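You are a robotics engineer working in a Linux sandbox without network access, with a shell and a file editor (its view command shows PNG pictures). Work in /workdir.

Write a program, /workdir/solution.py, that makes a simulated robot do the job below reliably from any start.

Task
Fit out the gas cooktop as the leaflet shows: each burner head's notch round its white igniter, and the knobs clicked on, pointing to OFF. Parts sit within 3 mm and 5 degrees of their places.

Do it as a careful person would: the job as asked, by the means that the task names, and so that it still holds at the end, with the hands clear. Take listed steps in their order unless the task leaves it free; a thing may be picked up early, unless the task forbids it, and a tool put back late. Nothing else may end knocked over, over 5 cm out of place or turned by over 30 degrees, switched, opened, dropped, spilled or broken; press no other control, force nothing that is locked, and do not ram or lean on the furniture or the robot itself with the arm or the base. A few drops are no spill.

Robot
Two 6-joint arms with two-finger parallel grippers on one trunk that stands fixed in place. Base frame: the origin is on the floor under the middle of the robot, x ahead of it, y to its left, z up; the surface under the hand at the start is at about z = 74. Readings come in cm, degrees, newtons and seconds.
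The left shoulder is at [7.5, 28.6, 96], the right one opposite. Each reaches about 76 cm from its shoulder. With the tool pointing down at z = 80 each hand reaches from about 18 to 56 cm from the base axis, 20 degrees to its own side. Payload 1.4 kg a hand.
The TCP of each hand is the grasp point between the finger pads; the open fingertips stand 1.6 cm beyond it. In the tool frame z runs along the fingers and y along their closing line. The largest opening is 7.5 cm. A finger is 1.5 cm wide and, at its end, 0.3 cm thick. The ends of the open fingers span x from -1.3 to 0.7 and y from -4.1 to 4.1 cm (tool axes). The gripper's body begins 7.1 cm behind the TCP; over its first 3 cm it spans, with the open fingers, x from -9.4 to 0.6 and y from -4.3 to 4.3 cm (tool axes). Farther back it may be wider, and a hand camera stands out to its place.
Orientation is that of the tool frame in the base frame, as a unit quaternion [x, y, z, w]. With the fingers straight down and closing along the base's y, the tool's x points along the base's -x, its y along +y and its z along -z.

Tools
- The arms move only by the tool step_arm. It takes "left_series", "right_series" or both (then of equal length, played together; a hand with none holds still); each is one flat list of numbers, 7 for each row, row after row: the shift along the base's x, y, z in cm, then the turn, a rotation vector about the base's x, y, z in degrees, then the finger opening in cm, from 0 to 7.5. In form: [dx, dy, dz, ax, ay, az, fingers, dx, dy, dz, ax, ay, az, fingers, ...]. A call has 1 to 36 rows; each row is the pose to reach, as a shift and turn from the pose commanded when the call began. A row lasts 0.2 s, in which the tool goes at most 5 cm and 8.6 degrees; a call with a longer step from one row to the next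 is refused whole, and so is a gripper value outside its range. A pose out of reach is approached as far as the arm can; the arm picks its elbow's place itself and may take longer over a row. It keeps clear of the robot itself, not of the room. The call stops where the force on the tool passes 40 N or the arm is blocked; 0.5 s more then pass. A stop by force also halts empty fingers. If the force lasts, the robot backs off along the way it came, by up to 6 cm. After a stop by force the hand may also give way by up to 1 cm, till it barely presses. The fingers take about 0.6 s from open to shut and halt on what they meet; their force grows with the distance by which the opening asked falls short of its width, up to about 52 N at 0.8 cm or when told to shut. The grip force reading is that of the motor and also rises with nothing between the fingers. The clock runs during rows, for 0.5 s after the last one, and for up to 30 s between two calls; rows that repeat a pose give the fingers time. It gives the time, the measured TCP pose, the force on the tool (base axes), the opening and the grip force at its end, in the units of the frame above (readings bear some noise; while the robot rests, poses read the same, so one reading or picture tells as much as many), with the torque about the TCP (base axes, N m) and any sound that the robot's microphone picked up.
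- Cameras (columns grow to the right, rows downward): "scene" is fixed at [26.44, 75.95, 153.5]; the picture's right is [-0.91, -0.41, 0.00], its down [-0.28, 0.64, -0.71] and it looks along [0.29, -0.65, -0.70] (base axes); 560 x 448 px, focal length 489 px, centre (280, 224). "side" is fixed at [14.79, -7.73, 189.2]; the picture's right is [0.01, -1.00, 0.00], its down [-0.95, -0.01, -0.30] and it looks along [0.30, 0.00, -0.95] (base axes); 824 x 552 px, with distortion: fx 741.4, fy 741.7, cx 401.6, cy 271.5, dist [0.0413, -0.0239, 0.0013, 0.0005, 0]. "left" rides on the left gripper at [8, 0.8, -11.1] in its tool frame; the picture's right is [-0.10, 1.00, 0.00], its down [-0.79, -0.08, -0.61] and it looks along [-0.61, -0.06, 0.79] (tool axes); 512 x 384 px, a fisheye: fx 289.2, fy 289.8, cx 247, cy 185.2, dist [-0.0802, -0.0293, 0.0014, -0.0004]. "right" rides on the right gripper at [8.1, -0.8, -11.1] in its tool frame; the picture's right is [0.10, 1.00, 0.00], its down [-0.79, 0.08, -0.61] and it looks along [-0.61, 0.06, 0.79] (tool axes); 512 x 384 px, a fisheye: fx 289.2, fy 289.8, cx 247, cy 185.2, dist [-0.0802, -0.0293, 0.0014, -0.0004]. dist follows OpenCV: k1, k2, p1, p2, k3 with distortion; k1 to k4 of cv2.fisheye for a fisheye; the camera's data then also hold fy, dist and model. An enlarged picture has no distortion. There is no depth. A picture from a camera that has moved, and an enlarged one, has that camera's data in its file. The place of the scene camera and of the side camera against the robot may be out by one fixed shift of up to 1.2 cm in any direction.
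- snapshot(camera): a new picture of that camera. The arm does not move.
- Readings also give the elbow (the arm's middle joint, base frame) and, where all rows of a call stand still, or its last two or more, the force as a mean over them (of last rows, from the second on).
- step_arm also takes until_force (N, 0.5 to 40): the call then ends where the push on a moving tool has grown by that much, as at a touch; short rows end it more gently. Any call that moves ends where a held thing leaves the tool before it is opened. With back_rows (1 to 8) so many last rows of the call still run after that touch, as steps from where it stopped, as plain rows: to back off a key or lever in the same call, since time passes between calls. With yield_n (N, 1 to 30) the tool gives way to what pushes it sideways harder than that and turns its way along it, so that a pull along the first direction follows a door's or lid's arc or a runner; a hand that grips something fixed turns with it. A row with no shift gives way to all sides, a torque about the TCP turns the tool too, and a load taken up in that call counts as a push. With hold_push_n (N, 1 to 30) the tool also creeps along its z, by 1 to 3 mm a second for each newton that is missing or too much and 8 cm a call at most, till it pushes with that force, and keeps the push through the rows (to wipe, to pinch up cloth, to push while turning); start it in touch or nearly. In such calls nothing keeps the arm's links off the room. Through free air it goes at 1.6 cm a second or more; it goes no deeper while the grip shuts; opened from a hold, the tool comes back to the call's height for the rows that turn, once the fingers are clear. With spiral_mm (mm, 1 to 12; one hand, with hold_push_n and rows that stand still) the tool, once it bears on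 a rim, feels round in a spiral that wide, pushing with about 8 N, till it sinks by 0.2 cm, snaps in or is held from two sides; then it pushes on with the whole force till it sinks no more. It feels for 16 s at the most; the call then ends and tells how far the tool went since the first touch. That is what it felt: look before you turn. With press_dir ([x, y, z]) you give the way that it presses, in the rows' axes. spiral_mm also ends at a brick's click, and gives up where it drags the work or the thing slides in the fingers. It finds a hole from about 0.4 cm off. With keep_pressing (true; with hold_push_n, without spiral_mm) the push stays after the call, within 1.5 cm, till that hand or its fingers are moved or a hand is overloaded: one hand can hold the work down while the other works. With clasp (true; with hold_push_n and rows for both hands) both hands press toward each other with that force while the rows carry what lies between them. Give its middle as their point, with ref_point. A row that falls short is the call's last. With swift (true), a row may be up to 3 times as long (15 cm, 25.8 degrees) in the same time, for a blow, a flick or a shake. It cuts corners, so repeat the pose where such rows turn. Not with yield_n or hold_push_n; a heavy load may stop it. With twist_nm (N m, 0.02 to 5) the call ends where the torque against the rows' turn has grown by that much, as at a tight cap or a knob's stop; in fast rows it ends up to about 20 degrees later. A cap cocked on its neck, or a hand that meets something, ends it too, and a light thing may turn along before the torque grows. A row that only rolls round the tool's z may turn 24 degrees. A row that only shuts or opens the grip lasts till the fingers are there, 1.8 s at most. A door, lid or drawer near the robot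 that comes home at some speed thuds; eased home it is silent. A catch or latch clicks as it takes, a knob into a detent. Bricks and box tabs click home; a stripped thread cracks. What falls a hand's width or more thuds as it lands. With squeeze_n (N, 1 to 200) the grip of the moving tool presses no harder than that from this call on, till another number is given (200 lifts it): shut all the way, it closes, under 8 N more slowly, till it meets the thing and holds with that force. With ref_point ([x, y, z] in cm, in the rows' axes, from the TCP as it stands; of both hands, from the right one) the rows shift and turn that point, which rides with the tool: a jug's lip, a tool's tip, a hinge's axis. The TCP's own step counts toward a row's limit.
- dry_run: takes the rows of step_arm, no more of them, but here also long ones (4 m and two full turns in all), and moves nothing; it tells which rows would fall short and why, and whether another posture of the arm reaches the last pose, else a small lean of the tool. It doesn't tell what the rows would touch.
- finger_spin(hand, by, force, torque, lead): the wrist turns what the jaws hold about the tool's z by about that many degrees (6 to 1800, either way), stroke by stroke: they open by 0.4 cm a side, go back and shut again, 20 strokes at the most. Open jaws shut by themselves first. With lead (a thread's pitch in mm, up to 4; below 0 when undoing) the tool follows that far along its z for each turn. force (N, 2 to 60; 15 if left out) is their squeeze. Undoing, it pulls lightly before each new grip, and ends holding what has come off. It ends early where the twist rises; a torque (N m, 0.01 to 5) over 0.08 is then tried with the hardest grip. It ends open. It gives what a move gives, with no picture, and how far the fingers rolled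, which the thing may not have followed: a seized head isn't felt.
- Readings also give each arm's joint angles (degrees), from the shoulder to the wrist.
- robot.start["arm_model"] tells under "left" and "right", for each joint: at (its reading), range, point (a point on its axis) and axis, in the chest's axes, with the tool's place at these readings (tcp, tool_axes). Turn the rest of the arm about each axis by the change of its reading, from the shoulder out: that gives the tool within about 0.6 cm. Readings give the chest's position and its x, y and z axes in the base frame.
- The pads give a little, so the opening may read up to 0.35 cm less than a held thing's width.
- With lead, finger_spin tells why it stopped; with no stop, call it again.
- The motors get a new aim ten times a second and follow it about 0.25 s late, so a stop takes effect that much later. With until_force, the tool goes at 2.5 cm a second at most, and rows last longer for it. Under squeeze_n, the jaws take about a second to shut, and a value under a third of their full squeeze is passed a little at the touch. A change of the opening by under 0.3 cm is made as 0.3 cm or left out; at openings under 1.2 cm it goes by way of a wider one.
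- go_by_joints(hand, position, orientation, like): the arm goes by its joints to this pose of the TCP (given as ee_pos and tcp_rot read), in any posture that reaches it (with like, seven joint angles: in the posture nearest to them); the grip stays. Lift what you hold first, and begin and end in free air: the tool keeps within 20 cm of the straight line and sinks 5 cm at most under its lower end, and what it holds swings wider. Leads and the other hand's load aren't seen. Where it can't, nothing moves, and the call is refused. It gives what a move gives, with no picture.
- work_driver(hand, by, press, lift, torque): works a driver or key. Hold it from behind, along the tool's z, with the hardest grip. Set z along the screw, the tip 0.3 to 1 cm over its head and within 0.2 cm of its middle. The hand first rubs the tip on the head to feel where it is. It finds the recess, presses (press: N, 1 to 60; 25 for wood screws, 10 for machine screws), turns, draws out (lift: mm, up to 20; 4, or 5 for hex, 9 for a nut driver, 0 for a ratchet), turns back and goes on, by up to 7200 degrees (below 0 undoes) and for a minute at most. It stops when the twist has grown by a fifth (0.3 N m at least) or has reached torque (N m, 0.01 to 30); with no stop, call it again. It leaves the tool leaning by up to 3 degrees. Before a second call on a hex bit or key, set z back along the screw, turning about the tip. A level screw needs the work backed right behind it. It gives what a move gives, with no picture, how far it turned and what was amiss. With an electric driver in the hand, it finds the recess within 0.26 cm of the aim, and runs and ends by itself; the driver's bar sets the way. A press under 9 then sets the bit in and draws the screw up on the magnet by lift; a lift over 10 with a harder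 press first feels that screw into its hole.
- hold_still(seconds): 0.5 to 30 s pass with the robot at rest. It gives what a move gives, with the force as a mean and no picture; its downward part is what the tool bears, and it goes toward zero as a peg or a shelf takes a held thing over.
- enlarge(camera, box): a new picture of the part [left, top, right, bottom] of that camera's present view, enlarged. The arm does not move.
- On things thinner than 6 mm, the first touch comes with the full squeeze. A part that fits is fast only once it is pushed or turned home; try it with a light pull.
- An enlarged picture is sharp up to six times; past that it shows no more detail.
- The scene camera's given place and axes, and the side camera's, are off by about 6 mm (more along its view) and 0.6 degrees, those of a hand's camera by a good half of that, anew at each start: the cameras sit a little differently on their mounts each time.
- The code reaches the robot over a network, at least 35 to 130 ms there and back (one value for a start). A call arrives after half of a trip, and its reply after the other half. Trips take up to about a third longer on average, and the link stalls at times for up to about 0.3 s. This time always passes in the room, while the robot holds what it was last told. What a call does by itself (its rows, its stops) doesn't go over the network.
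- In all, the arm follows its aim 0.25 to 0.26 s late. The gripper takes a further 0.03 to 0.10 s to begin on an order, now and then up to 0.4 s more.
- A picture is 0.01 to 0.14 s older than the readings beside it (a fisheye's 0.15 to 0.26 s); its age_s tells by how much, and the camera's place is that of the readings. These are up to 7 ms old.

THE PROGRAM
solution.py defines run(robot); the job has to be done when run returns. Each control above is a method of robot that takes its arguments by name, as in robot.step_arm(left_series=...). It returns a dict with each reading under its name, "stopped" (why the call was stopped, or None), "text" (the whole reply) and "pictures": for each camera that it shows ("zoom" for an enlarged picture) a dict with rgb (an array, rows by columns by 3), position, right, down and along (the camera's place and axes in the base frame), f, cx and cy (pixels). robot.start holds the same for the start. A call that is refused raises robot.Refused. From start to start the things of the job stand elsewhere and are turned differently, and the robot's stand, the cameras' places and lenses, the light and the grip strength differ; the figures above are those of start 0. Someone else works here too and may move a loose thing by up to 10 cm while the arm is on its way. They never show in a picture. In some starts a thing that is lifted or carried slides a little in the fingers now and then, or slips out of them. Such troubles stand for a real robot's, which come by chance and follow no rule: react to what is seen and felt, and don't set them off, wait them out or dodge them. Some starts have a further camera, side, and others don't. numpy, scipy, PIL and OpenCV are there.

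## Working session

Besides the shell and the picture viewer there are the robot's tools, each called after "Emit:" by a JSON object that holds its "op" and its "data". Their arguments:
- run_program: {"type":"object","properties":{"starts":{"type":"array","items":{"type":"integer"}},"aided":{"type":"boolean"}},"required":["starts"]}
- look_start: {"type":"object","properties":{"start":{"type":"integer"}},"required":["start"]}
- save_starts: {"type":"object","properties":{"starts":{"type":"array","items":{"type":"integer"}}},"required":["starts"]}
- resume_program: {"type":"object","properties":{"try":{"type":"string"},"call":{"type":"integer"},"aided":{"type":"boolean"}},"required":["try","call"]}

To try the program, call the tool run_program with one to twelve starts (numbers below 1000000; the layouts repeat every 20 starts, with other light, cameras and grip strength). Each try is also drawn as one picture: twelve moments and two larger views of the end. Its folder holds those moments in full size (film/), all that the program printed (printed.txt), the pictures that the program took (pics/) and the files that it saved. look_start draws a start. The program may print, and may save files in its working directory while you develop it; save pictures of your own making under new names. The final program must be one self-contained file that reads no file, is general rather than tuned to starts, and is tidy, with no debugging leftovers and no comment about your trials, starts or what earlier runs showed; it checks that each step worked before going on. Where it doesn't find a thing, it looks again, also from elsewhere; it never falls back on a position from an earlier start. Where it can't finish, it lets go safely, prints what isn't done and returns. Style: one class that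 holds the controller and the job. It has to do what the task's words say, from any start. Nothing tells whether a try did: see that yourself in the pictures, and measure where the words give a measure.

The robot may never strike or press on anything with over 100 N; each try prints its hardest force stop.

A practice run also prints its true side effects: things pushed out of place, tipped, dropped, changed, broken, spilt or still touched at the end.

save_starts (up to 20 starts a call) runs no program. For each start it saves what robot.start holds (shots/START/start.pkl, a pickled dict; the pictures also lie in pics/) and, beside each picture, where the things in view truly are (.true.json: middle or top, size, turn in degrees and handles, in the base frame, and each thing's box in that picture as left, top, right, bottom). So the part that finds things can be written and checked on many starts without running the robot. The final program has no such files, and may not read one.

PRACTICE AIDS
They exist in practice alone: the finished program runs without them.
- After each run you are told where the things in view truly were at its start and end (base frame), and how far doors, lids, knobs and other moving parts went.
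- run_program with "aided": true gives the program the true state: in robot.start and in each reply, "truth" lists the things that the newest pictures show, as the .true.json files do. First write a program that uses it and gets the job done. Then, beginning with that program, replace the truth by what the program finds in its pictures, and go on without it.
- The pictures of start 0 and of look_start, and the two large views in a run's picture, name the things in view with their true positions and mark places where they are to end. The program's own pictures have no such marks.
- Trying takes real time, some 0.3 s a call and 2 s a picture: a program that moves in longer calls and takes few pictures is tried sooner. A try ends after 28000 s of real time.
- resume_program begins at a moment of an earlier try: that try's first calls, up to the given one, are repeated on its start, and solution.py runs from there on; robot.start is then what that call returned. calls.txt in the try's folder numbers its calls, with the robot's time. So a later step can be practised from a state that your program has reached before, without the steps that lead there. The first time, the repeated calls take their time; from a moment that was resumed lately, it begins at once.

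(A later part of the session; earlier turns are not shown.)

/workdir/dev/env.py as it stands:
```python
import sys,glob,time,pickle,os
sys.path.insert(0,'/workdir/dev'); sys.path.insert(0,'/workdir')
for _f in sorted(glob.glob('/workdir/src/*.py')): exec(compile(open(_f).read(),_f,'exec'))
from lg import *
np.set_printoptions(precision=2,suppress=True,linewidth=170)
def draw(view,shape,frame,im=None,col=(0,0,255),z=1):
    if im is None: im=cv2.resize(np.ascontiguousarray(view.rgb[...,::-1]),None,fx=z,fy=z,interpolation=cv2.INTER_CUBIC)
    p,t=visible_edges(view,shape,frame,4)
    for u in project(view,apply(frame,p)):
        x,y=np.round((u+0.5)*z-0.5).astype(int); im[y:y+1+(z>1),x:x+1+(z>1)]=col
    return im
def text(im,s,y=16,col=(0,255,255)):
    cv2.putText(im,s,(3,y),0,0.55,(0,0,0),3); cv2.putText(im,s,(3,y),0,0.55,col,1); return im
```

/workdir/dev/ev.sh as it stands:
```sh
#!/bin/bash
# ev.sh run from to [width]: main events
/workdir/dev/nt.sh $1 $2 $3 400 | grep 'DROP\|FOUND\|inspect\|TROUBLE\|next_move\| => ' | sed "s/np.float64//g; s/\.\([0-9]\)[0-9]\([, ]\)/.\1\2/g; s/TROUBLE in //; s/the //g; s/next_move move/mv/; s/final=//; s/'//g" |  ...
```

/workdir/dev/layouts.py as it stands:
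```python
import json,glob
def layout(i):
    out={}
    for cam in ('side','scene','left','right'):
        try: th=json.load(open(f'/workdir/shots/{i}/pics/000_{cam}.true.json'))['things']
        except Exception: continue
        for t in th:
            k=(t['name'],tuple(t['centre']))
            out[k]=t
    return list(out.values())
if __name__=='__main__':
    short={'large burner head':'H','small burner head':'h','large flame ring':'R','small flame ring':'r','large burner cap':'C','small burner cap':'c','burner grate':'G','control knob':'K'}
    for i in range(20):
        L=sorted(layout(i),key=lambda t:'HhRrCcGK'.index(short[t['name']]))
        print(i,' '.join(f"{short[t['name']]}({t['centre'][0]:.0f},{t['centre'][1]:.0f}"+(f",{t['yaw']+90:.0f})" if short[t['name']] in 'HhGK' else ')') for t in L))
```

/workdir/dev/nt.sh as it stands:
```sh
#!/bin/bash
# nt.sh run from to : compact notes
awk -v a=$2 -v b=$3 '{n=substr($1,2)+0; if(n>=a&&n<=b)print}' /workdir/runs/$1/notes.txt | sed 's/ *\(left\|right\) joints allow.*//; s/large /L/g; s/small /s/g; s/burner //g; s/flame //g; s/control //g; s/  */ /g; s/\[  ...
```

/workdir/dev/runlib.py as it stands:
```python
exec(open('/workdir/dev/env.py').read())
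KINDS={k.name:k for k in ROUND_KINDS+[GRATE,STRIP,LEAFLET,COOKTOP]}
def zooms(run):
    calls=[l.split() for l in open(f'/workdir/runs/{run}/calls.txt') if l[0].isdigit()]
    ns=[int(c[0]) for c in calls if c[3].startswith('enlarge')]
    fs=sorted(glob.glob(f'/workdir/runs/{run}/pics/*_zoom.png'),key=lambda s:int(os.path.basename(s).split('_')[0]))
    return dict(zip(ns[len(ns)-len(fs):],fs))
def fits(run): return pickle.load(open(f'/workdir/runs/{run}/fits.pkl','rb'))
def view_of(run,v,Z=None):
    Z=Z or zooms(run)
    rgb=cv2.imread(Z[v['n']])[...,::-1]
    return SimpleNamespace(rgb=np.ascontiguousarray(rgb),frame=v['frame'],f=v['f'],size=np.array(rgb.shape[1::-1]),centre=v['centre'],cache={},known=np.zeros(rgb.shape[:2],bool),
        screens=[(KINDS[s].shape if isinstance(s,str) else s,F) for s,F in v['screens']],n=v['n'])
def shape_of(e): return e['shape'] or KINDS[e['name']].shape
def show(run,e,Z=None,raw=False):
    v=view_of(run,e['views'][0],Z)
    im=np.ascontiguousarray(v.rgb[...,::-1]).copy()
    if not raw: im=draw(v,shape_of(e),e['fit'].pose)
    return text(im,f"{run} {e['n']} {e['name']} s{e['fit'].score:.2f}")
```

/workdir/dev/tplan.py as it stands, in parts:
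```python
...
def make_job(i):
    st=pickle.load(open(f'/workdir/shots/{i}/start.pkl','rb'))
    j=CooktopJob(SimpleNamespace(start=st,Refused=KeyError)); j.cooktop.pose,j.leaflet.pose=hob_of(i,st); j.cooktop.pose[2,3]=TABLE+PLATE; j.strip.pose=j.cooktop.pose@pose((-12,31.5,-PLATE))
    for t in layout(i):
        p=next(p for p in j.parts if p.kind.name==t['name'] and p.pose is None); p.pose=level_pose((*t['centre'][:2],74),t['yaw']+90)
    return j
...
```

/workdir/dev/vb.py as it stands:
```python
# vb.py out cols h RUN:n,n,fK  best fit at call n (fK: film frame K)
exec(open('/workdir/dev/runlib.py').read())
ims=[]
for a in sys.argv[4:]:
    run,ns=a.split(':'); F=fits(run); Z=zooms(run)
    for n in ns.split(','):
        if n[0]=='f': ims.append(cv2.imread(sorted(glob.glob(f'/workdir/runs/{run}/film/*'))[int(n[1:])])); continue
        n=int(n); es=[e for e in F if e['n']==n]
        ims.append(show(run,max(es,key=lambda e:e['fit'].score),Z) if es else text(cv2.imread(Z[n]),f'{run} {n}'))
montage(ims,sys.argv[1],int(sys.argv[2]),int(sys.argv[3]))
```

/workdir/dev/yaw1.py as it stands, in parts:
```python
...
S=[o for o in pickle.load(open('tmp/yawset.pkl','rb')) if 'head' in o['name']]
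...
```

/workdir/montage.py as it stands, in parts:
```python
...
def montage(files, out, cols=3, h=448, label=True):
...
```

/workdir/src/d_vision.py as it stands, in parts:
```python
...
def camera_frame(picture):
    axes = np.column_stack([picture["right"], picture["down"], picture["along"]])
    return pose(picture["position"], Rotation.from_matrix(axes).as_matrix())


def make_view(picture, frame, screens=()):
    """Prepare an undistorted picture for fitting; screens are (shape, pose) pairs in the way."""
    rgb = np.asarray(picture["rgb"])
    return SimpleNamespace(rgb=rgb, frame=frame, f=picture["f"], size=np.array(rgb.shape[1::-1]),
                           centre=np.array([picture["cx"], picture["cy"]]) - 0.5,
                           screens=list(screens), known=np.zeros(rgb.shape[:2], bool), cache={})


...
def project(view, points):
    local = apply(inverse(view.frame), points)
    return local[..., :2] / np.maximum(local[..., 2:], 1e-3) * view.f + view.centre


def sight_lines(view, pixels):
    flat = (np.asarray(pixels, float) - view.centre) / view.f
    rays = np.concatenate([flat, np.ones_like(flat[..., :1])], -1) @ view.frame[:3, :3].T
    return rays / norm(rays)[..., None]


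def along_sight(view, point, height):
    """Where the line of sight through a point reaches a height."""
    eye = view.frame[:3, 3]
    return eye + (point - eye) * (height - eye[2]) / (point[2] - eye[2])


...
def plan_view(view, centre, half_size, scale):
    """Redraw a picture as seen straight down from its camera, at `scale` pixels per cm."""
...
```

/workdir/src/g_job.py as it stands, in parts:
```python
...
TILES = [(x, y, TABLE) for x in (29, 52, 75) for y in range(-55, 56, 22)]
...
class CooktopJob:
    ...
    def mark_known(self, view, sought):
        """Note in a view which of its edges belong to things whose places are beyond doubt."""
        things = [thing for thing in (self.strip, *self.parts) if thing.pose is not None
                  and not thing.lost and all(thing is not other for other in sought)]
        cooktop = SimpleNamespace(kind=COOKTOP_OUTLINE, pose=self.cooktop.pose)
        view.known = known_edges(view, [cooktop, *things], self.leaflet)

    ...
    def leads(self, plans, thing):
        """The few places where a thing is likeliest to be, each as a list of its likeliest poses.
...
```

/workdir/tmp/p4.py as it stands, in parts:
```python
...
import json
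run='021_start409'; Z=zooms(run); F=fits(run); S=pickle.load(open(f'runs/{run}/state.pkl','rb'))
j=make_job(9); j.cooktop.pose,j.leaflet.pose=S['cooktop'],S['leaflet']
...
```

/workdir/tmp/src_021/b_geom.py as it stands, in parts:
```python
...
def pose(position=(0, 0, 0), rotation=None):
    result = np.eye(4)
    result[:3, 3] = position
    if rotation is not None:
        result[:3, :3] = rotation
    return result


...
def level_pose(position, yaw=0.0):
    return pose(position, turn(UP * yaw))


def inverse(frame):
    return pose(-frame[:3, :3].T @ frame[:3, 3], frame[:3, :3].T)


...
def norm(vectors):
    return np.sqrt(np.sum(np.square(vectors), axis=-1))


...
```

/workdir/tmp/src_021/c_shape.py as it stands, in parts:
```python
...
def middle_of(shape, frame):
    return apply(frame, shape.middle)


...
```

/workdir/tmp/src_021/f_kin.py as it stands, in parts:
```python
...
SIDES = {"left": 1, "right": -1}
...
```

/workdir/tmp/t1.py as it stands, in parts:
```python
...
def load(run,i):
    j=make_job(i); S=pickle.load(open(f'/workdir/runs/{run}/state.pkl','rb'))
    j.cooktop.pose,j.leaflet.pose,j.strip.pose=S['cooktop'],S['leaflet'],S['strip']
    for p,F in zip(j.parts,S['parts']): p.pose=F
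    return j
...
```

Emit:
{"op": "run_program", "data": {"starts": [403,409,414,402,417,418], "aided": true}}

```text
start 403: the program ran to its end; ended at 1655 s after 892 calls; force stops 1, the hardest at 48 N; side effects: none; picture: runs/022_start403/film.png
truly, at the start (base frame, cm): large burner head middle [36.6, 14.0, 75.2], turned 34.0 degrees; large flame ring middle [37.7, -27.0, 74.7], turned 99.0 degrees; large burner cap middle [60.4, -14.5, 74.7], turned -36.0 degrees; burner grate middle [65.0, 56.7, 76.9], turned 61.0 degrees; small burner head middle [27.4, 47.8, 75.2], turned 35.0 degrees; small flame ring middle [37.0, -4.6, 74.7], turned -30.0 degrees; small burner cap middle [48.8, -16.8, 74.7], turned 121.0 degrees; burner grate middle [59.9, -31.6, 76.9], turned 86.0 degrees; control knob middle [41.7, 49.6, 75.2], turned 71.0 degrees; control knob middle [28.6, 21.1, 75.2], turned 54.0 degrees
truly, at the end (base frame, cm): large burner head middle [57.5, 23.0, 78.9], turned -90.0 degrees; large flame ring middle [57.6, 23.0, 80.3], turned 163.0 degrees; large burner cap middle [57.5, 22.9, 81.1], turned -13.0 degrees; burner grate middle [57.6, 23.0, 80.5], turned 0.0 degrees; small burner head middle [57.5, 3.0, 78.9], turned -90.0 degrees; small flame ring middle [57.5, 3.0, 80.3], turned -42.0 degrees; small burner cap middle [57.5, 3.0, 81.1], turned -126.0 degrees; burner grate middle [57.5, 3.0, 80.5], turned 90.0 degrees; control knob middle [39.1, 21.7, 75.8], turned -7.0 degrees; control knob middle [45.2, 17.5, 78.9], turned -89.0 degrees
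Trouble: forced drop
Trouble: the left hand does not rise
Trouble: the left arm does not get there
Trouble: the left arm does not get there
Trouble: the small burner head is not where it was
Trouble: forced drop
Trouble: the left arm was stopped: stopped in row 4 (left hand): the held thing left the tool; the commanded pose is now the measured one
Trouble: forced drop
Trouble: forced drop
Trouble: forced drop
Trouble: forced drop
Trouble: forced drop
Trouble: the control knob is turned otherwise than it seemed
Trouble: the left arm was stopped: stopped in row 2 (left hand): the force on the tool passed its limit at 48 N (the readings are from after the stop); the commanded pose is now the measured one
Trouble: the fingers do not get round the control knob
Trouble: the control knob is not where it was
Trouble: no control knob is within reach for the small burner's stem
Trouble: no control knob is within reach for the small burner's stem
Trouble: no control knob is within reach for the small burner's stem
Trouble: no control knob is within reach for the small burner's stem
Trouble: no control knob is within reach for the small burner's stem
Trouble: no control knob is within reach for the small burner's stem
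Not done: the small burner's stem has no control knob.

start 409: the program ran to its end; ended at 924 s after 569 calls; force stops 0; side effects: none; picture: runs/022_start409/film.png
truly, at the start (base frame, cm): large burner head middle [34.7, 0.4, 75.2], turned -126.0 degrees; large flame ring middle [27.9, -11.6, 74.7], turned -60.0 degrees; large burner cap middle [53.1, -38.2, 74.7], turned -111.0 degrees; burner grate middle [70.0, 32.3, 76.9], turned -38.0 degrees; small burner head middle [35.1, 24.2, 75.2], turned -15.0 degrees; small flame ring middle [46.3, -55.4, 74.7], turned -143.0 degrees; small burner cap middle [39.6, -44.1, 74.7], turned -162.0 degrees; burner grate middle [75.0, -49.7, 76.9], turned -155.0 degrees; control knob middle [68.2, -9.7, 75.2], turned -169.0 degrees; control knob middle [32.9, 9.1, 75.2], turned -93.0 degrees
truly, at the end (base frame, cm): large burner head middle [57.6, 3.0, 78.9], turned -91.0 degrees; large flame ring middle [57.6, 3.1, 80.3], turned 9.0 degrees; large burner cap middle [57.7, 3.1, 81.1], turned -154.0 degrees; burner grate middle [57.6, 3.0, 80.5], turned 0.0 degrees; small burner head middle [57.5, -17.0, 78.9], turned -90.0 degrees; small flame ring middle [57.5, -17.0, 80.3], turned -92.0 degrees; small burner cap middle [57.6, -17.1, 81.1], turned -63.0 degrees; burner grate middle [57.4, -17.0, 80.5], turned 180.0 degrees; control knob middle [45.2, -2.5, 78.9], turned -90.0 degrees; control knob middle [45.2, -11.5, 78.9], turned -90.0 degrees
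Trouble: forced drop
Trouble: the right arm was stopped: stopped in row 3 (right hand): the held thing left the tool; the commanded pose is now the measured one
Trouble: forced drop
Trouble: it is not seen how the control knob is turned

start 414: the program ran to its end; ended at 1684 s after 1010 calls; force stops 0; side effects: none; picture: runs/022_start414/film.png
truly, at the start (base frame, cm): large burner head middle [45.8, 32.5, 75.3], turned -31.0 degrees; large flame ring middle [45.3, -41.6, 74.7], turned -109.0 degrees; large burner cap middle [50.1, -32.3, 74.7], turned 55.0 degrees; burner grate middle [66.7, 32.0, 76.9], turned 46.0 degrees; small burner head middle [36.5, 10.1, 75.2], turned -131.0 degrees; small flame ring middle [54.6, -45.3, 74.7], turned 86.0 degrees; small burner cap middle [42.8, -51.2, 74.7], turned 35.0 degrees; burner grate middle [76.9, -43.1, 76.9], turned -48.0 degrees; control knob middle [55.5, 16.1, 75.2], turned 108.0 degrees; control knob middle [35.1, 19.0, 75.2], turned 124.0 degrees
truly, at the end (base frame, cm): large burner head middle [57.6, 3.0, 78.9], turned -89.0 degrees; large flame ring middle [57.6, 3.0, 80.3], turned -108.0 degrees; large burner cap middle [57.5, 2.9, 81.1], turned 168.0 degrees; burner grate middle [57.6, 2.9, 80.5], turned 90.0 degrees; small burner head middle [57.6, -17.0, 78.9], turned -90.0 degrees; small flame ring middle [57.6, -16.9, 80.3], turned -41.0 degrees; small burner cap middle [57.6, -16.9, 81.1], turned -165.0 degrees; burner grate middle [57.6, -17.0, 80.5], turned 0.0 degrees; control knob middle [45.2, -2.5, 78.9], turned -90.0 degrees; control knob middle [45.2, -11.5, 78.9], turned -90.0 degrees
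Trouble: forced drop
Trouble: the left arm does not get there
Trouble: the left arm does not get there
Trouble: forced drop
Trouble: the small burner head is turned otherwise than it seemed
Trouble: the left arm was stopped: stopped in row 2 (left hand): the force on the tool changed by as much as was asked; the commanded pose now lies on the row's line, as far along as the tool got
Trouble: forced drop
Trouble: the right arm does not get there
Trouble: forced drop
Trouble: forced drop
Trouble: forced drop
Trouble: forced drop
Trouble: forced drop
Trouble: it is not seen how the control knob is turned

start 402: the program ran to its end; ended at 1904 s after 1072 calls; force stops 0; side effects: none; picture: runs/022_start402/film.png
truly, at the start (base frame, cm): large burner head middle [35.1, 22.7, 75.2], turned 69.0 degrees; large flame ring middle [34.1, 5.8, 74.7], turned -45.0 degrees; large burner cap middle [30.6, -35.0, 74.7], turned 9.0 degrees; burner grate middle [65.0, 34.7, 76.9], turned 96.0 degrees; small burner head middle [32.0, 41.1, 75.2], turned 80.0 degrees; small flame ring middle [63.1, -28.6, 74.7], turned 81.0 degrees; small burner cap middle [30.4, -15.7, 74.7], turned -138.0 degrees; burner grate middle [77.9, -31.8, 76.9], turned -6.0 degrees; control knob middle [68.9, 18.8, 75.2], turned -155.0 degrees; control knob middle [34.8, 30.7, 75.2], turned -88.0 degrees
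truly, at the end (base frame, cm): large burner head middle [57.5, 13.1, 78.9], turned -90.0 degrees; large flame ring middle [57.6, 13.1, 80.3], turned 34.0 degrees; large burner cap middle [57.7, 13.1, 81.1], turned 129.0 degrees; burner grate middle [57.6, 12.9, 80.5], turned 90.0 degrees; small burner head middle [57.6, -7.0, 78.9], turned -90.0 degrees; small flame ring middle [57.6, -6.9, 80.3], turned -90.0 degrees; small burner cap middle [57.6, -6.8, 81.1], turned -70.0 degrees; burner grate middle [57.5, -6.9, 80.5], turned 0.0 degrees; control knob middle [45.2, -1.5, 78.9], turned -90.0 degrees; control knob middle [45.2, 7.5, 78.9], turned -90.0 degrees
Trouble: the left arm was stopped: stopped in row 4 (left hand): the held thing left the tool; the commanded pose is now the measured one
Trouble: forced drop
Trouble: the right arm was stopped: stopped in row 5 (right hand): the held thing left the tool; the commanded pose is now the measured one
Trouble: the left arm was stopped: stopped in row 4 (left hand): the held thing left the tool; the commanded pose is now the measured one
Trouble: the control knob is not where it was
Trouble: the large burner head is not seen in the fingers
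Trouble: the large burner head is not seen in the fingers
Trouble: the large burner head is not seen in the fingers
Trouble: the large burner head is not seen in the fingers
Trouble: the right arm was stopped: stopped in row 10 (right hand): the held thing left the tool; the commanded pose is now the measured one
Trouble: the right arm was stopped: stopped in row 15 (right hand): the held thing left the tool; the commanded pose is now the measured one

start 417: the program ran to its end; ended at 952 s after 609 calls; force stops 0; side effects: none; picture: runs/022_start417/film.png
truly, at the start (base frame, cm): large burner head middle [49.8, 37.0, 75.3], turned -100.0 degrees; large flame ring middle [36.9, 3.1, 74.7], turned -169.0 degrees; large burner cap middle [65.7, -36.9, 74.7], turned -3.0 degrees; burner grate middle [65.4, 41.0, 76.9], turned 16.0 degrees; small burner head middle [46.7, 52.4, 75.2], turned -26.0 degrees; small flame ring middle [53.1, -35.1, 74.7], turned 5.0 degrees; small burner cap middle [32.4, -22.2, 74.7], turned 115.0 degrees; burner grate middle [61.6, -21.9, 76.9], turned -102.0 degrees; control knob middle [31.4, 10.3, 75.2], turned -132.0 degrees; control knob middle [30.9, 32.0, 75.2], turned -171.0 degrees
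truly, at the end (base frame, cm): large burner head middle [57.6, 18.0, 78.9], turned -89.0 degrees; large flame ring middle [57.5, 18.1, 80.3], turned -60.0 degrees; large burner cap middle [57.5, 18.1, 81.1], turned 119.0 degrees; burner grate middle [57.6, 18.0, 80.5], turned 0.0 degrees; small burner head middle [57.6, -2.0, 78.9], turned -90.0 degrees; small flame ring middle [57.6, -2.0, 80.3], turned 75.0 degrees; small burner cap middle [57.5, -2.0, 81.1], turned -163.0 degrees; burner grate middle [57.6, -2.1, 80.5], turned -90.0 degrees; control knob middle [45.2, 3.5, 78.9], turned -90.0 degrees; control knob middle [45.2, 12.5, 78.9], turned -90.0 degrees
Trouble: forced drop
Trouble: forced drop
Trouble: forced drop
Trouble: forced drop

start 418: the program ran to its end; ended at 1225 s after 745 calls; force stops 0; side effects: none; picture: runs/022_start418/film.png
truly, at the start (base frame, cm): large burner head middle [30.6, 25.9, 75.2], turned 165.0 degrees; large flame ring middle [45.3, -20.7, 74.7], turned 75.0 degrees; large burner cap middle [45.2, -39.7, 74.7], turned 39.0 degrees; burner grate middle [68.7, 42.7, 76.9], turned -94.0 degrees; small burner head middle [50.0, 35.2, 75.2], turned 180.0 degrees; small flame ring middle [38.0, -2.9, 74.7], turned 71.0 degrees; small burner cap middle [36.6, -13.6, 74.7], turned 162.0 degrees; burner grate middle [79.2, -30.9, 76.9], turned -179.0 degrees; control knob middle [31.8, 9.0, 75.2], turned -87.0 degrees; control knob middle [40.5, 44.1, 75.2], turned 116.0 degrees
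truly, at the end (base frame, cm): large burner head middle [57.6, 13.0, 78.9], turned -91.0 degrees; large flame ring middle [57.6, 13.1, 80.3], turned 15.0 degrees; large burner cap middle [57.6, 13.0, 81.1], turned -12.0 degrees; burner grate middle [57.6, 12.9, 80.5], turned -90.0 degrees; small burner head middle [57.6, -7.0, 78.9], turned -90.0 degrees; small flame ring middle [57.5, -7.0, 80.3], turned 100.0 degrees; small burner cap middle [57.5, -7.0, 81.1], turned 47.0 degrees; burner grate middle [57.6, -7.0, 80.5], turned 180.0 degrees; control knob middle [45.2, -1.5, 78.9], turned -89.0 degrees; control knob middle [45.2, 7.5, 78.9], turned -90.0 degrees
Trouble: forced drop
Trouble: the left hand does not rise
Trouble: forced drop
Trouble: forced drop
Trouble: forced drop
Trouble: the left arm was stopped: stopped in row 6 (left hand): the held thing left the tool; the commanded pose is now the measured one
Trouble: forced drop
```

```bash
cd /workdir && grep -n "DROP" runs/022_start403/notes.txt | tail -2; N=$(grep "DROP" runs/022_start403/notes.txt | tail -1 | sed 's/\[\([0-9]*\)\].*/\1/'); dev/ev.sh 022_start403 $N $((N+150)) 190
```

```text
1116:[502]   DROP control knob route (42.66,19.19,81.80 y0.1 l0.3)
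1572:[620]   DROP control knob route (41.31,18.77,81.51 y35.9 l0.3)
[620] DROP knob route (41.3,18.7,81.5 y35.9 l0.3)
[624] !! insert forced drop 
[665] FOUND scene knob (20.7,14.5,74.0 y-22.9 l0.0) truth[-0.1 -0.6 -0.02] y-22 l0
[665] mv 14.2 right T(21.6,14.2,75.8 h157.1 t50.0) -> T(35.6,17.1,75.8 h70.0 t50.0) False
[671] inspect -> T(21.8,15.0,76.6 h157.8 t13.3) truth[-0.9 -1.0 -0.28] y-22 l0
[673] !! approach knob is turned otherwise than it seemed 
[686] mv 53.7 left T(22.3,15.3,76.9 h30.0 t40.0) -> T(35.9,-16.5,76.5 h-90.0 t55.0) False
[696] !! pick left arm was stopped: stopped in row 2 (left hand): force on tool passed its limit at 48 N (readings are from after stop); commanded pose is now measured one 
[708] mv 56.8 left T(22.3,14.8,76.9 h-10.0 t40.0) -> T(36.0,-16.5,76.4 h-90.0 t55.0) False
[719] !! pick fingers do not get round knob 
[727] FOUND scene knob (20.7,14.5,74.0 y-23.1 l0.0) truth[-0.1 -0.6 -0.02] y-22 l0
[735] mv 22.4 right T(21.6,14.2,75.8 h156.9 t50.0) -> T(35.6,17.1,75.8 h70.0 t50.0) False
[739] inspect -> T(22.0,15.1,76.7 h-144.1 t16.5) truth[-1.1 -1.0 -0.4 ] y-22 l0
[741] !! approach knob is not where it was 
[748] FOUND scene knob (20.7,14.5,74.0 y-23.2 l0.0) truth[-0.1 -0.6 -0.02] y-22 l0
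[756] mv 22.8 right T(20.9,14.5,77.0 h-23.2 t24.0) -> T(28.1,5.8,77.0 h-40.0 t24.0) False
```

```bash
cd /workdir && dev/nt.sh 022_start403 660 698 175 | grep -v ' yaw \|travel\|^\[[0-9]*\] -> ' | head -60; python3 dev/vb.py tmp/a.png 4 330 022_start403:665,671,672,673,690,692,694,695
```

```text
[665] find knob s0.76 c151 d[-0.37 -0.1 -0.3 ] r[0. 0.2 0.1] 0.2s
[665] find knob s0.49 c73 d[-0.24 0. 0.4 ] r[2.6 2. -0.1] 0.2s
[665] find knob s0.48 c69 d[-0.09 -0.29 0.35] r[-15.7 13.1 0.1] 0.2s
[665] find knob s0.39 c72 d[0.17 0.11 -0.17] r[0.9 -7.5 1. ] 0.2s
[665] find knob s0.34 c43 d[-0.72 -0.14 -0.47] r[-7. 11.6 -0.1] 0.1s
[665] find knob s0.80 c159 d[0.77 -1. -1.08] r[-0.3 -34.6 1. ] 0.2s
[665] find knob s0.50 c72 d[0.26 -0.25 0.38] r[-9.2 -9.5 0. ] 0.2s
[665] examine_fallen scene knob (20.73,14.55,74.00 y0.0 l0.0) 6 -> [('(20.74,14.59,74.00 y-22.9 l0.0)', 0.97), ('T(21.84,15.01,76.67 h157.8 t13.3)', 0.34)] truth[-0.14 -0.69 -
[665] FOUND scene knob (20.74,14.59,74.00 y-22.9 l0.0) truth[-0.14 -0.69 -0.02] y-22 l0
[665] next_move move 14.2 right T(21.62,14.22,75.85 h157.1 t50.0) -> T(35.67,17.10,75.85 h70.0 t50.0) final=False
[665] approach right knob T(0.96,-0.00,1.85 h180.0 t50.0)
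[666] ~r n2 d[0. 0. 0.] r0.0 got[0. 0.03 -0.07] F[-0.9 -1.1 0.3] w5.28/0.2 
[667] ~r n25 d[45.64 15.56 -2.99] r128.3 got[45.49 15.68 -2.95] F[0.6 -0.5 -1.1] w5.28/0.1 
[668] ~r n28 d[-15.44 56.7 0.12] r128.4 got[-15.16 56.55 0.09] F[-0.5 -1.4 -0.2] w5.28/0.1 
[669] ~r n6 d[-5.13 2.88 0.01] r10.8 got[-4.55 2.37 -0.07] F[-1.6 -2.5 0. ] w5.28/0.0 right hand out of reach, approached as far as the arm can: row 2 (row 2: joint 4 at its e
[670] ~r n5 d[-0.7 0.54 0.07] r2.4 got[-0.27 0.06 -0.19] F[0.6 0.4 -0.5] w5.28/0.0 right hand out of reach, approached as far as the arm can: row 1 (row 1: joint 4 at its end 
[671] find knob s0.89 c25 d[-0.01 -1.5 0.58] r[0.2 -1.8 -0. ] 0.2s
[671] find knob s0.70 c17 d[0.01 2.15 -0.31] r[0.9 -0. -0. ] 0.2s
[671] inspect -> T(21.84,15.01,76.67 h157.8 t13.3) truth[-0.98 -1.01 -0.28] y-22 l0
[672] find knob s0.00 c0 d[0. 0. 0.] r[0. 0. 0.] 0.1s
[673] find knob s0.69 c17 d[-0. 2.17 -0.29] r[1.4 -0.2 0. ] 0.2s
[673] err [0.61 2. -0.04] [1.28 -1.44 -0.23]
[673] !! TROUBLE in approach the knob is turned otherwise than it seemed 
[673] recover
[673] check_table
[674] unconfirmed [('knob', 'T(81.38,-19.05,76.31 h61.2 t71.1)', False)]
[675] ~r n25 d[23.18 -55.1 1.45] r125.1 got[23.11 -54.88 1.41] F[1.9 -0.2 0.1] w5.28/0.0 
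[676] ~r n25 d[-43.39 -21.98 1.45] r125.1 got[-43.34 -22.2 1.59] F[-0.1 1.5 0.2] w5.28/0.0 
[677] ~r n4 d[-5.42 2.37 0.18] r15.7 got[-5.51 2.44 0.23] F[0.3 0.1 0.1] w5.28/0.0 
[678] unconfirmed [('knob', 'T(81.38,-19.05,76.31 h61.2 t71.1)', False)]
[678] survey scene [1] [1]
[680] find knob s0.27 c64 d[-1.02 0.93 1.78] r[11.4 10.3 0. ] 0.7s
[680] find knob s0.22 c51 d[-0.26 0.09 -1.6 ] r[2.5 1. 0. ] 0.6s
[680] find knob s0.23 c56 d[-0.38 0.31 -0.84] r[1.7 11.6 0.3] 0.6s
[680] find knob s0.22 c54 d[0.17 -0.26 -0.05] r[-0.4 -5.1 -1.8] 0.6s
[680] find knob s0.29 c59 d[1.32 3.37 -1.43] r[-6.7 -7.8 -0. ] 0.6s
[680] find knob s0.22 c47 d[-0.21 0.26 -0.16] r[0.6 -3.3 -0. ] 0.6s
[680] find knob s0.28 c60 d[2.35 2.65 -0.08] r[10.6 1.3 0. ] 0.5s
[680] examine_fallen scene knob T(75.66,-9.03,76.57 h120.0 t60.0) 6 -> [] []
[681] find knob s0.26 c49 d[-1.48 -1.56 -1.1 ] r[3.6 0.6 -0.3] 0.6s
[681] find knob s0.34 c70 d[-0.13 -0.11 -0.02] r[-11.6 -7.8 -0. ] 0.5s
[681] find knob s0.16 c26 d[-3.68 6.01 -1.98] r[-5.7 -2.3 0. ] 0.5s
[681] find knob s0.35 c72 d[-0.82 0.96 -0.44] r[8. 19.3 -0. ] 0.5s
[681] find knob s0.27 c56 d[-0.33 -0.32 -1.29] r[2.2 -4.3 -0.2] 0.5s
[681] examine_fallen scene knob T(69.20,-29.58,76.57 h-0.0 t60.0) 4 -> [] []
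[682] find knob s0.37 c93 d[1.23 -1.49 1.28] r[22.2 8.5 0. ] 0.6s
[682] find knob s0.24 c62 d[-1.31 -1.85 -1.61] r[12. -7.1 -0. ] 0.6s
[682] find knob s0.39 c97 d[0.05 0.08 1.9 ] r[2.9 -19.3 0. ] 0.6s
[682] find knob s0.19 c46 d[-3.82 2.01 -2.62] r[-3.3 -7.7 -0.4] 0.4s
[682] find knob s0.22 c47 d[-4.87 1.95 0.77] r[-0.4 -0.4 0. ] 0.5s
[682] find knob s0.22 c54 d[-4.92 1.81 -0.77] r[-1.9 -6.8 0.3] 0.6s
[682] find knob s0.28 c68 d[-1.77 -2.05 0.21] r[-0.1 -0.3 0. ] 0.6s
[682] examine_fallen scene knob T(77.81,-7.86,76.57 h120.0 t60.0) 6 -> [] []
[683] find knob s0.28 c70 d[-0.98 1.08 1.89] r[20.5 9.3 -0. ] 0.7s
[683] find knob s0.34 c81 d[-3.19 -2.73 2.17] r[18.4 -12.5 0.4] 0.6s
[683] find knob s0.29 c63 d[2.02 2.83 3.55] r[-4.3 16.5 -0.1] 0.6s
[683] find knob s0.20 c44 d[-2.65 0.39 4.93] r[-8.1 -4.4 -0. ] 0.7s
[683] find knob s0.19 c41 d[-4.53 0.42 2.92] r[-2. -2.2 0. ] 0.5s
[683] find knob s0.19 c46 d[4.49 3.54 -0.74] r[-1.3 14.4 -0.6] 0.5s
[683] find knob s0.35 c84 d[0.32 -0.32 0.22] r[0.7 -0.5 0. ] 0.5s
```

View /workdir/tmp/a.png

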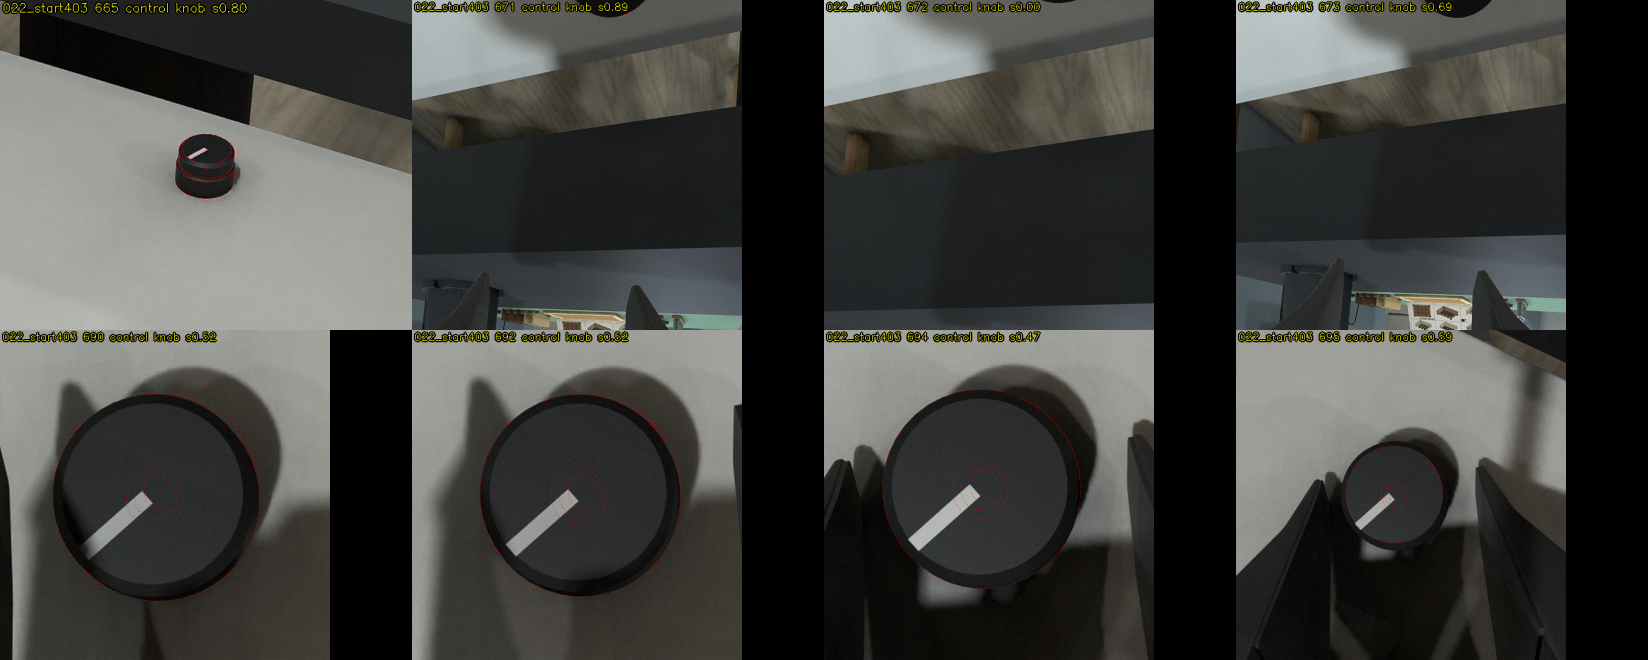

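```bash
cd /workdir && dev/ev.sh 022_start403 500 621 170; dev/nt.sh 022_start403 624 660 200 | grep 'examine_fallen.*\[(' ; dev/nt.sh 022_start403 54 72 210 | grep -v 'travel\|find'
```

```text
[502] DROP knob route (42.6,19.1,81.8 y0.1 l0.3)
[506] !! insert forced drop 
[610] FOUND left knob T(81.3,-19.0,76.3 h61.2 t71.1) truth[-42.8 39.7 -0.12] y83 l96
[610] mv 1.2 left T(28.6,21.5,76.0 h63.6 t15.0) -> T(45.3,18.3,79.7 h-80.4 t15.0) True
[620] DROP knob route (41.3,18.7,81.5 y35.9 l0.3)
[54] err [-0.02 2.29 -0.3 ] [3.28 4.78 -1.24]
[55] ~l n2 d[0.14 -0.27 -2.64] r0.9 got[0.1 -0.23 -2.65] F[0.3 -0.8 0.1] w7.49/0.1 {'until_force': 15} 
[56] err [0.06 2.47 -0.29] [3.32 4.79 -1.24]
[57] ~l n2 d[0. 0. 0.] r0.0 got[0. 0. -0.05] F[-1.1 1.6 2.4] w5.47/57.8 
[58] held (36.67,14.60,74.01 y123.4 l0.4) in tool [0.75 -0.02 2.24] [-0.35 -0. -0.94] truth[-0.18 -0.59 0.04] y124 l0
[58] insert Lhead (57.76,23.48,77.67 y-0.4 l0.0)
[59] ~l n4 d[0. 0. 6.83] r0.0 got[-0.03 0.13 6.63] F[0.5 -0.4 -0.8] w5.47/58.2 
[60] ~l n17 d[-6.59 5.61 1.5 ] r92.2 got[-6.57 5.47 1.41] F[-0.8 0.5 0.1] w5.47/58.3 
[60] DROP Lhead tumble 92 (29.07,17.97,84.38 y124.7 l91.3)
[61] ~l n2 d[0. 0. 0.] r0.0 got[0.05 0.03 0.09] F[-1. 0.1 0.6] w7.49/0.1 heard: thud
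[62] ~l n4 d[0. 0. 0.] r0.0 got[0. 0. 0.] F[-1.2 -1.1 0.9] w7.49/0.0 
[63] ~l n5 d[0. 0. 2.] r0.0 got[-0.12 0. 1.9 ] F[-0.6 -0.7 -0.1] w7.49/0.0 
[64] ~l n5 d[0. 0. 0.] r0.0 got[0.04 -0.03 0.11] F[-0.5 0.1 -1.1] w0.0/44.3 
[64] !! TROUBLE in insert forced drop 
[64] recover
[64] give_up_held
[64] release
[65] ~l n5 d[0. 0. 0.] r0.0 got[-0.08 -0.01 0.1 ] F[1. 0.5 -0.4] w7.25/0.1 
[66] ~l n8 d[0. 0. 10.12] r0.0 got[0.53 -0.03 5.84] F[0.9 -0.4 -0.9] w7.25/0.1 left hand out of reach, approached as far as the arm can: row 3 (row 3: joint 4 at its end (1 is at the shoulder); short by 0.5 cm 
[67] ~l n6 d[0. 0. 4.06] r0.0 got[-0.09 -0.02 0.25] F[1.4 0.5 -1.5] w7.25/0.1 left hand out of reach, approached as far as the arm can: row 1 (row 1: joint 4 at its end (1 is at the shoulder); short by 1.7 cm a
[68] ~l n6 d[0. 0. 3.81] r0.0 got[-0.07 -0.08 0.38] F[0.7 -0.4 -0.9] w7.25/0.1 left hand out of reach, approached as far as the arm can: row 1 (row 1: joint 4 at its end (1 is at the shoulder); short by 1.6 cm 
[69] ~l n6 d[0. 0. 3.36] r0.0 got[-0.07 -0.12 0.41] F[-0.4 -0.7 0. ] w7.25/0.0 left hand out of reach, approached as far as the arm can: row 1 (row 1: joint 4 at its end (1 is at the shoulder); short by 1.3 cm 
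[69] !! TROUBLE in release the left hand does not rise 
[70] ~l n5 d[0. 0. 1.15] r0.0 got[-0.06 -0.07 0.33] F[0.3 0.1 -1.1] w7.25/0.0 left hand out of reach, approached as far as the arm can: row 1 (row 1: joint 4 at its end (1 is at the shoulder); short by 0.8 cm a
[71] ~l n5 d[0. 0. 0.79] r0.0 got[-0.03 -0.08 0.28] F[0.7 0.6 -0.8] w7.25/0.1 left hand out of reach, approached as far as the arm can: row 1 (row 1: joint 4 at its end (1 is at the shoulder); short by 0.5 cm a
[71] check_table
[72] unconfirmed [('Lhead', '(29.06,17.96,86.52 y125.8 l92.1)', True)]
```

```bash
cd /workdir && dev/nt.sh 022_start403 506 612 170 | grep 'examine_fallen\|survey' | sed 's/examine_fallen//; s/\.[0-9]*//g' | tr '\n' ';' | cut -c1-2500; cat > tmp/p5.py <<'EOF'
exec(open('/workdir/dev/runlib.py').read())
import json
run=sys.argv[1]; P=np.array(eval(sys.argv[2]),float); a,b=int(sys.argv[3]),int(sys.argv[4]); Z=zooms(run)
ims=[]
for n in sorted(Z):
    if not a<=n<=b: continue
    J=json.load(open(Z[n][:-4]+'.json')); im=cv2.imread(Z[n]); J['rgb']=im
    v=make_view(J,camera_frame(J)); u=project(v,P[None])[0]
    r=int(v.f*8/norm(v.frame[:3,3]-P))
    if np.all(u>r*0.5)&np.all(u<v.size-r*0.5) and not any(norm(v.frame[:3,3]-p)<3 and v.f<1.5*f for p,f,_ in ims):
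        c=cv2.getRectSubPix(im,(2*r,2*r),tuple(map(float,u))); ims.append((v.frame[:3,3],v.f,text(cv2.resize(c,(280,280)),f'{n} {v.frame[:3,3].round()}')))
montage([i for _,_,i in ims][:10],'tmp/a.png',5,280)
EOF
python3 tmp/p5.py 022_start403 "(39,21.5,76)" 506 612
```

```text
[512] survey scene [1] [1];[514]  scene knob (42,18,75 y-72 l90) 6 -> [] [];[515]  scene knob (42,24,75 y96 l90) 6 -> [] [];[516]  scene knob (39,21,75 y72 l90) 6 -> [] [];[517]  scene knob T(42,21,76 h-72 t60) 6 -> [] [];[518]  scene knob (42,26,75 y48 l62) 6 -> [] [];[519]  scene knob (53,12,75 y-96 l62) 6 -> [] [];[520]  scene knob T(55,29,76 h96 t60) 6 -> [] [];[520] survey scene [18] [1];[538]  scene knob (30,-66,75 y144 l90) 6 -> [] [];[539]  scene knob (33,-64,75 y144 l90) 6 -> [] [];[540]  scene knob (41,22,75 y96 l90) 6 -> [] [];[541]  scene knob T(63,-58,76 h24 t35) 2 -> [] [];[542]  scene knob T(64,-0,76 h-0 t60) 3 -> [] [];[543]  scene knob (35,-60,75 y144 l90) 6 -> [] [];[544]  scene knob (52,33,75 y-72 l90) 6 -> [] [];[547] survey left [18] [1];[562]  left knob (83,-18,75 y-120 l90) 6 -> [] [];[563]  left knob (85,-20,75 y-120 l90) 6 -> [] [];[564]  left knob T(44,-1,76 h168 t35) 6 -> [] [];[565]  left knob (80,-18,75 y-120 l90) 6 -> [] [];[566]  left knob T(42,-66,76 h-168 t60) 6 -> [] [];[567]  left knob T(42,-63,76 h-168 t60) 6 -> [] [];[568]  left knob T(43,-60,76 h-168 t60) 6 -> [] [];[573] survey right [18] [1];[587]  right knob T(45,26,76 h168 t60) 6 -> [] [];[588]  right knob (83,-15,75 y96 l90) 6 -> [] [];[589]  right knob (65,-50,75 y-144 l90) 6 -> [] [];[590]  right knob (83,-8,75 y96 l90) 6 -> [] [];[591]  right knob (63,-48,75 y-144 l90) 6 -> [] [];[592]  right knob T(45,-3,76 h-72 t60) 6 -> [] [];[593]  right knob (80,-15,75 y96 l90) 6 -> [] [];[597] survey left [18] [1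];[608]  left knob (81,-20,75 y-120 l62) 6 -> [('(82,-20,75 y-120 l69)', 0), ('T(81,-21,76 h-86 t70)', 0)] truth[;[609]  left knob T(82,-21,76 h48 t60) 6 -> [('(82,-19,75 y-61 l92)', 0), ('(84,-22,75 y119 l86)', 0), ('(82,;[610]  left knob (82,-15,75 y-120 l62) 6 -> [('T(81,-19,76 h61 t71)', 0), ('(83,-15,75 y-148 l62)', 0)] truth[-;
```

View /workdir/tmp/a.png

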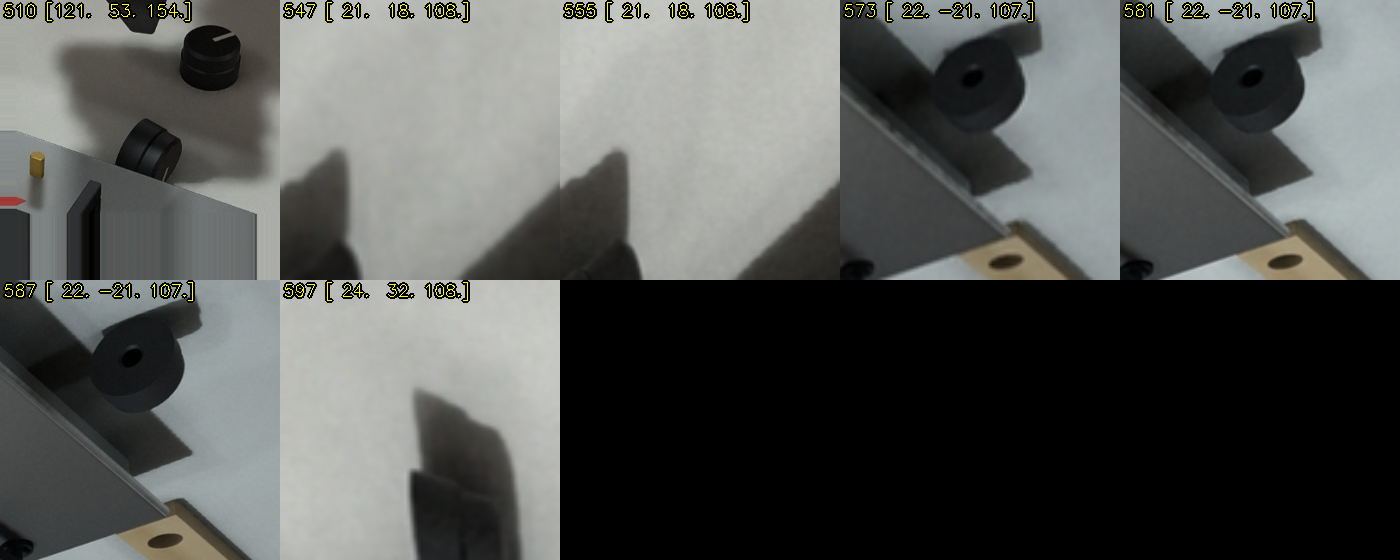

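```bash
cd /workdir && cat > tmp/mkleads.py <<'EOF'
exec(open('/workdir/dev/runlib.py').read())
import json,re
out=[]
for run in sorted(os.listdir('runs')):
    if not run.startswith(('021','022')): continue
    Z=zooms(run); F=fits(run); S=pickle.load(open(f'runs/{run}/state.pkl','rb')); L=open(f'runs/{run}/notes.txt').read().split('\n')
    def pic(n):
        J=json.load(open(Z[n][:-4]+'.json')); J['rgb']=cv2.imread(Z[n])[...,::-1].copy(); return J
    seen=set()
    for i,l in enumerate(L):
        m=re.match(r'\[(\d+)\] *survey (\w+) \[(\d+)\] \[1\]',l)
        if not m: continue
        n0=int(m[1]); e=next((e for e in F if e['n']>n0),None)
        if e is None or abs(e['doubt'][3]-8)>1e-6 or e['name']=='burner grate': continue
        ns=list(range(n0+1,e['n']))
        if not ns or not all(n in Z for n in ns): continue
        fix=e['views'][0]['frame']@inverse(camera_frame(pic(e['n'])))
        T=e['truth']; cands=[t for t in T if t['name']==e['name'] and (abs(t['centre'][2]-78.9)>0.1 or 'cap' in e['name'])]
        if not cands: continue
        t=max(cands,key=lambda t:t['tilt']); c=np.array(t['centre'])+[0,0.55,0]
        key=(m[2],m[3],tuple(c.round()),tuple(e['views'][0]['frame'][:3,3].round(-1)))
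        if key in seen: continue
        seen.add(key); views=[]
        for n in ns:
            J=pic(n); v=make_view(J,fix@camera_frame(J))
            if m[3]=='1': cen=along_sight(v,v.frame[:3,3]+sight_lines(v,v.size/2),74)
            else:
                px=project(v,np.array(TILES)); ok=np.all((px>-5)&(px<v.size+5),1)&np.array([tuple(x) not in [tuple(q[0]) for q in views] for x in TILES])
                if not ok.any(): continue
                last=TILES.index(tuple(views[-1][0])) if views else -1
                d=norm(px-v.size/2)/v.size[0]+0.25*np.abs(np.arange(len(TILES))-last-1).clip(0,1); d[~ok]=9; cen=np.array(TILES[np.argmin(d)])
            views.append((cen,n,v.frame))
        out.append(dict(run=run,n=n0,cam=m[2],name=e['name'],c=c,tilt=t['tilt'],views=views,others=[x for x in T if x is not t],S=S))
print(len(out),[(o['run'][:3]+o['run'][-3:],o['n'],o['cam'],len(o['views']),o['tilt']) for o in out if o['cam'] in SIDES][:30])
pickle.dump(out,open('tmp/leadset.pkl','wb'))
EOF
python3 tmp/mkleads.py
cat > tmp/evleads.py <<'EOF'
exec(open('/workdir/dev/tplan.py').read().split("if __name__")[0]); exec(open('/workdir/dev/runlib.py').read())
import json
from multiprocessing import Pool
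cv2.setNumThreads(1)
exec(open(sys.argv[1]).read()) if len(sys.argv)>1 else 0
j=make_job(9)
def one(o):
    Z=zooms(o['run']); S=o['S']; j.cooktop.pose,j.leaflet.pose,j.strip.pose=S['cooktop'],S['leaflet'],S['strip']
    for p in j.parts: p.pose=None; p.seat=None; p.lost=False
    for t in o['others']:
        p=next((p for p in j.parts if p.kind.name==t['name'] and p.pose is None),None)
        if p and t['tilt']<5: p.pose=level_pose(np.array(t['centre'])+[0,.55,-p.kind.shape.middle[2]],t['yaw']+90); p.seat=1 if p.pose[2,3]>77 else None
    k=next(p for p in j.parts if p.kind.name==o['name'] and p.pose is None); k.fallen=True; plans=[]; inside=False
    for c,n,fr in o['views']:
        J=json.load(open(Z[n][:-4]+'.json')); J['rgb']=cv2.imread(Z[n])[...,::-1].copy(); v=make_view(J,fr)
        pl=plan_view(v,c,24,10); j.mark_known(pl,[k]); plans.append((c,pl))
        g=along_sight(v,o['c'],75.2); u=project(v,o['c'])
        inside|=np.all(abs(g-c)[:2]<12.5) and np.all((u>0)&(u<v.size))
    if not inside: return None
    L=j.leads(plans,k); eye=fr[:3,3]; r=(o['c']-eye)/norm(o['c']-eye)
    d=[norm(np.cross(middle_of(k.kind.shape,l[0])-eye,r)) for l in L]
    return next((i for i,x in enumerate(d) if x<1.8),9)
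O=pickle.load(open('tmp/leadset.pkl','rb'))
with Pool(2) as P: R=P.map(one,O,1)
for cam in(('scene','side'),('left','right')):
    print(cam,''.join(str(r) for o,r in zip(O,R) if r is not None and o['cam'] in cam))
print([(o['run'][:3]+'_'+o['run'][-3:],o['n'],o['cam'],o['name'][-4:],o['tilt'],r) for o,r in zip(O,R) if r and r>2])
EOF
time python3 tmp/evleads.py
```

```text
93 [('022403', 547, 'left', 13, 96), ('022403', 573, 'right', 13, 96), ('022403', 597, 'left', 9, 96), ('022414', 182, 'left', 13, 90), ('022414', 208, 'right', 13, 90), ('022414', 641, 'left', 13, 0)]
('scene', 'side') 00000099991900000000000009900000000100000000004900000990000023020100000000000
('left', 'right') 990
[('021_409', 277, 'scene', 'knob', 0, 9), ('021_409', 345, 'scene', 'head', 180, 9), ('021_409', 537, 'scene', 'head', 0, 9), ('021_414', 171, 'scene', 'head', 180, 9), ('021_414', 792, 'scene', 'knob', 0, 9), ('021_511', 287, 'side', ' cap', 180, 9), ('021_511', 312, 'side', ' cap', 90, 9), ('022_403', 512, 'scene', 'knob', 96, 4), ('022_403', 520, 'scene', 'knob', 96, 9), ('022_403', 573, 'right', 'knob', 96, 9), ('022_414', 146, 'scene', 'head', 90, 9), ('022_414', 154, 'scene', 'head', 90, 9), ('022_414', 208, 'right', 'head', 90, 9), ('022_414', 613, 'scene', ' cap', 0, 3)]
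real	1m27.098s
user	2m41.287s
sys	0m3.927s
```

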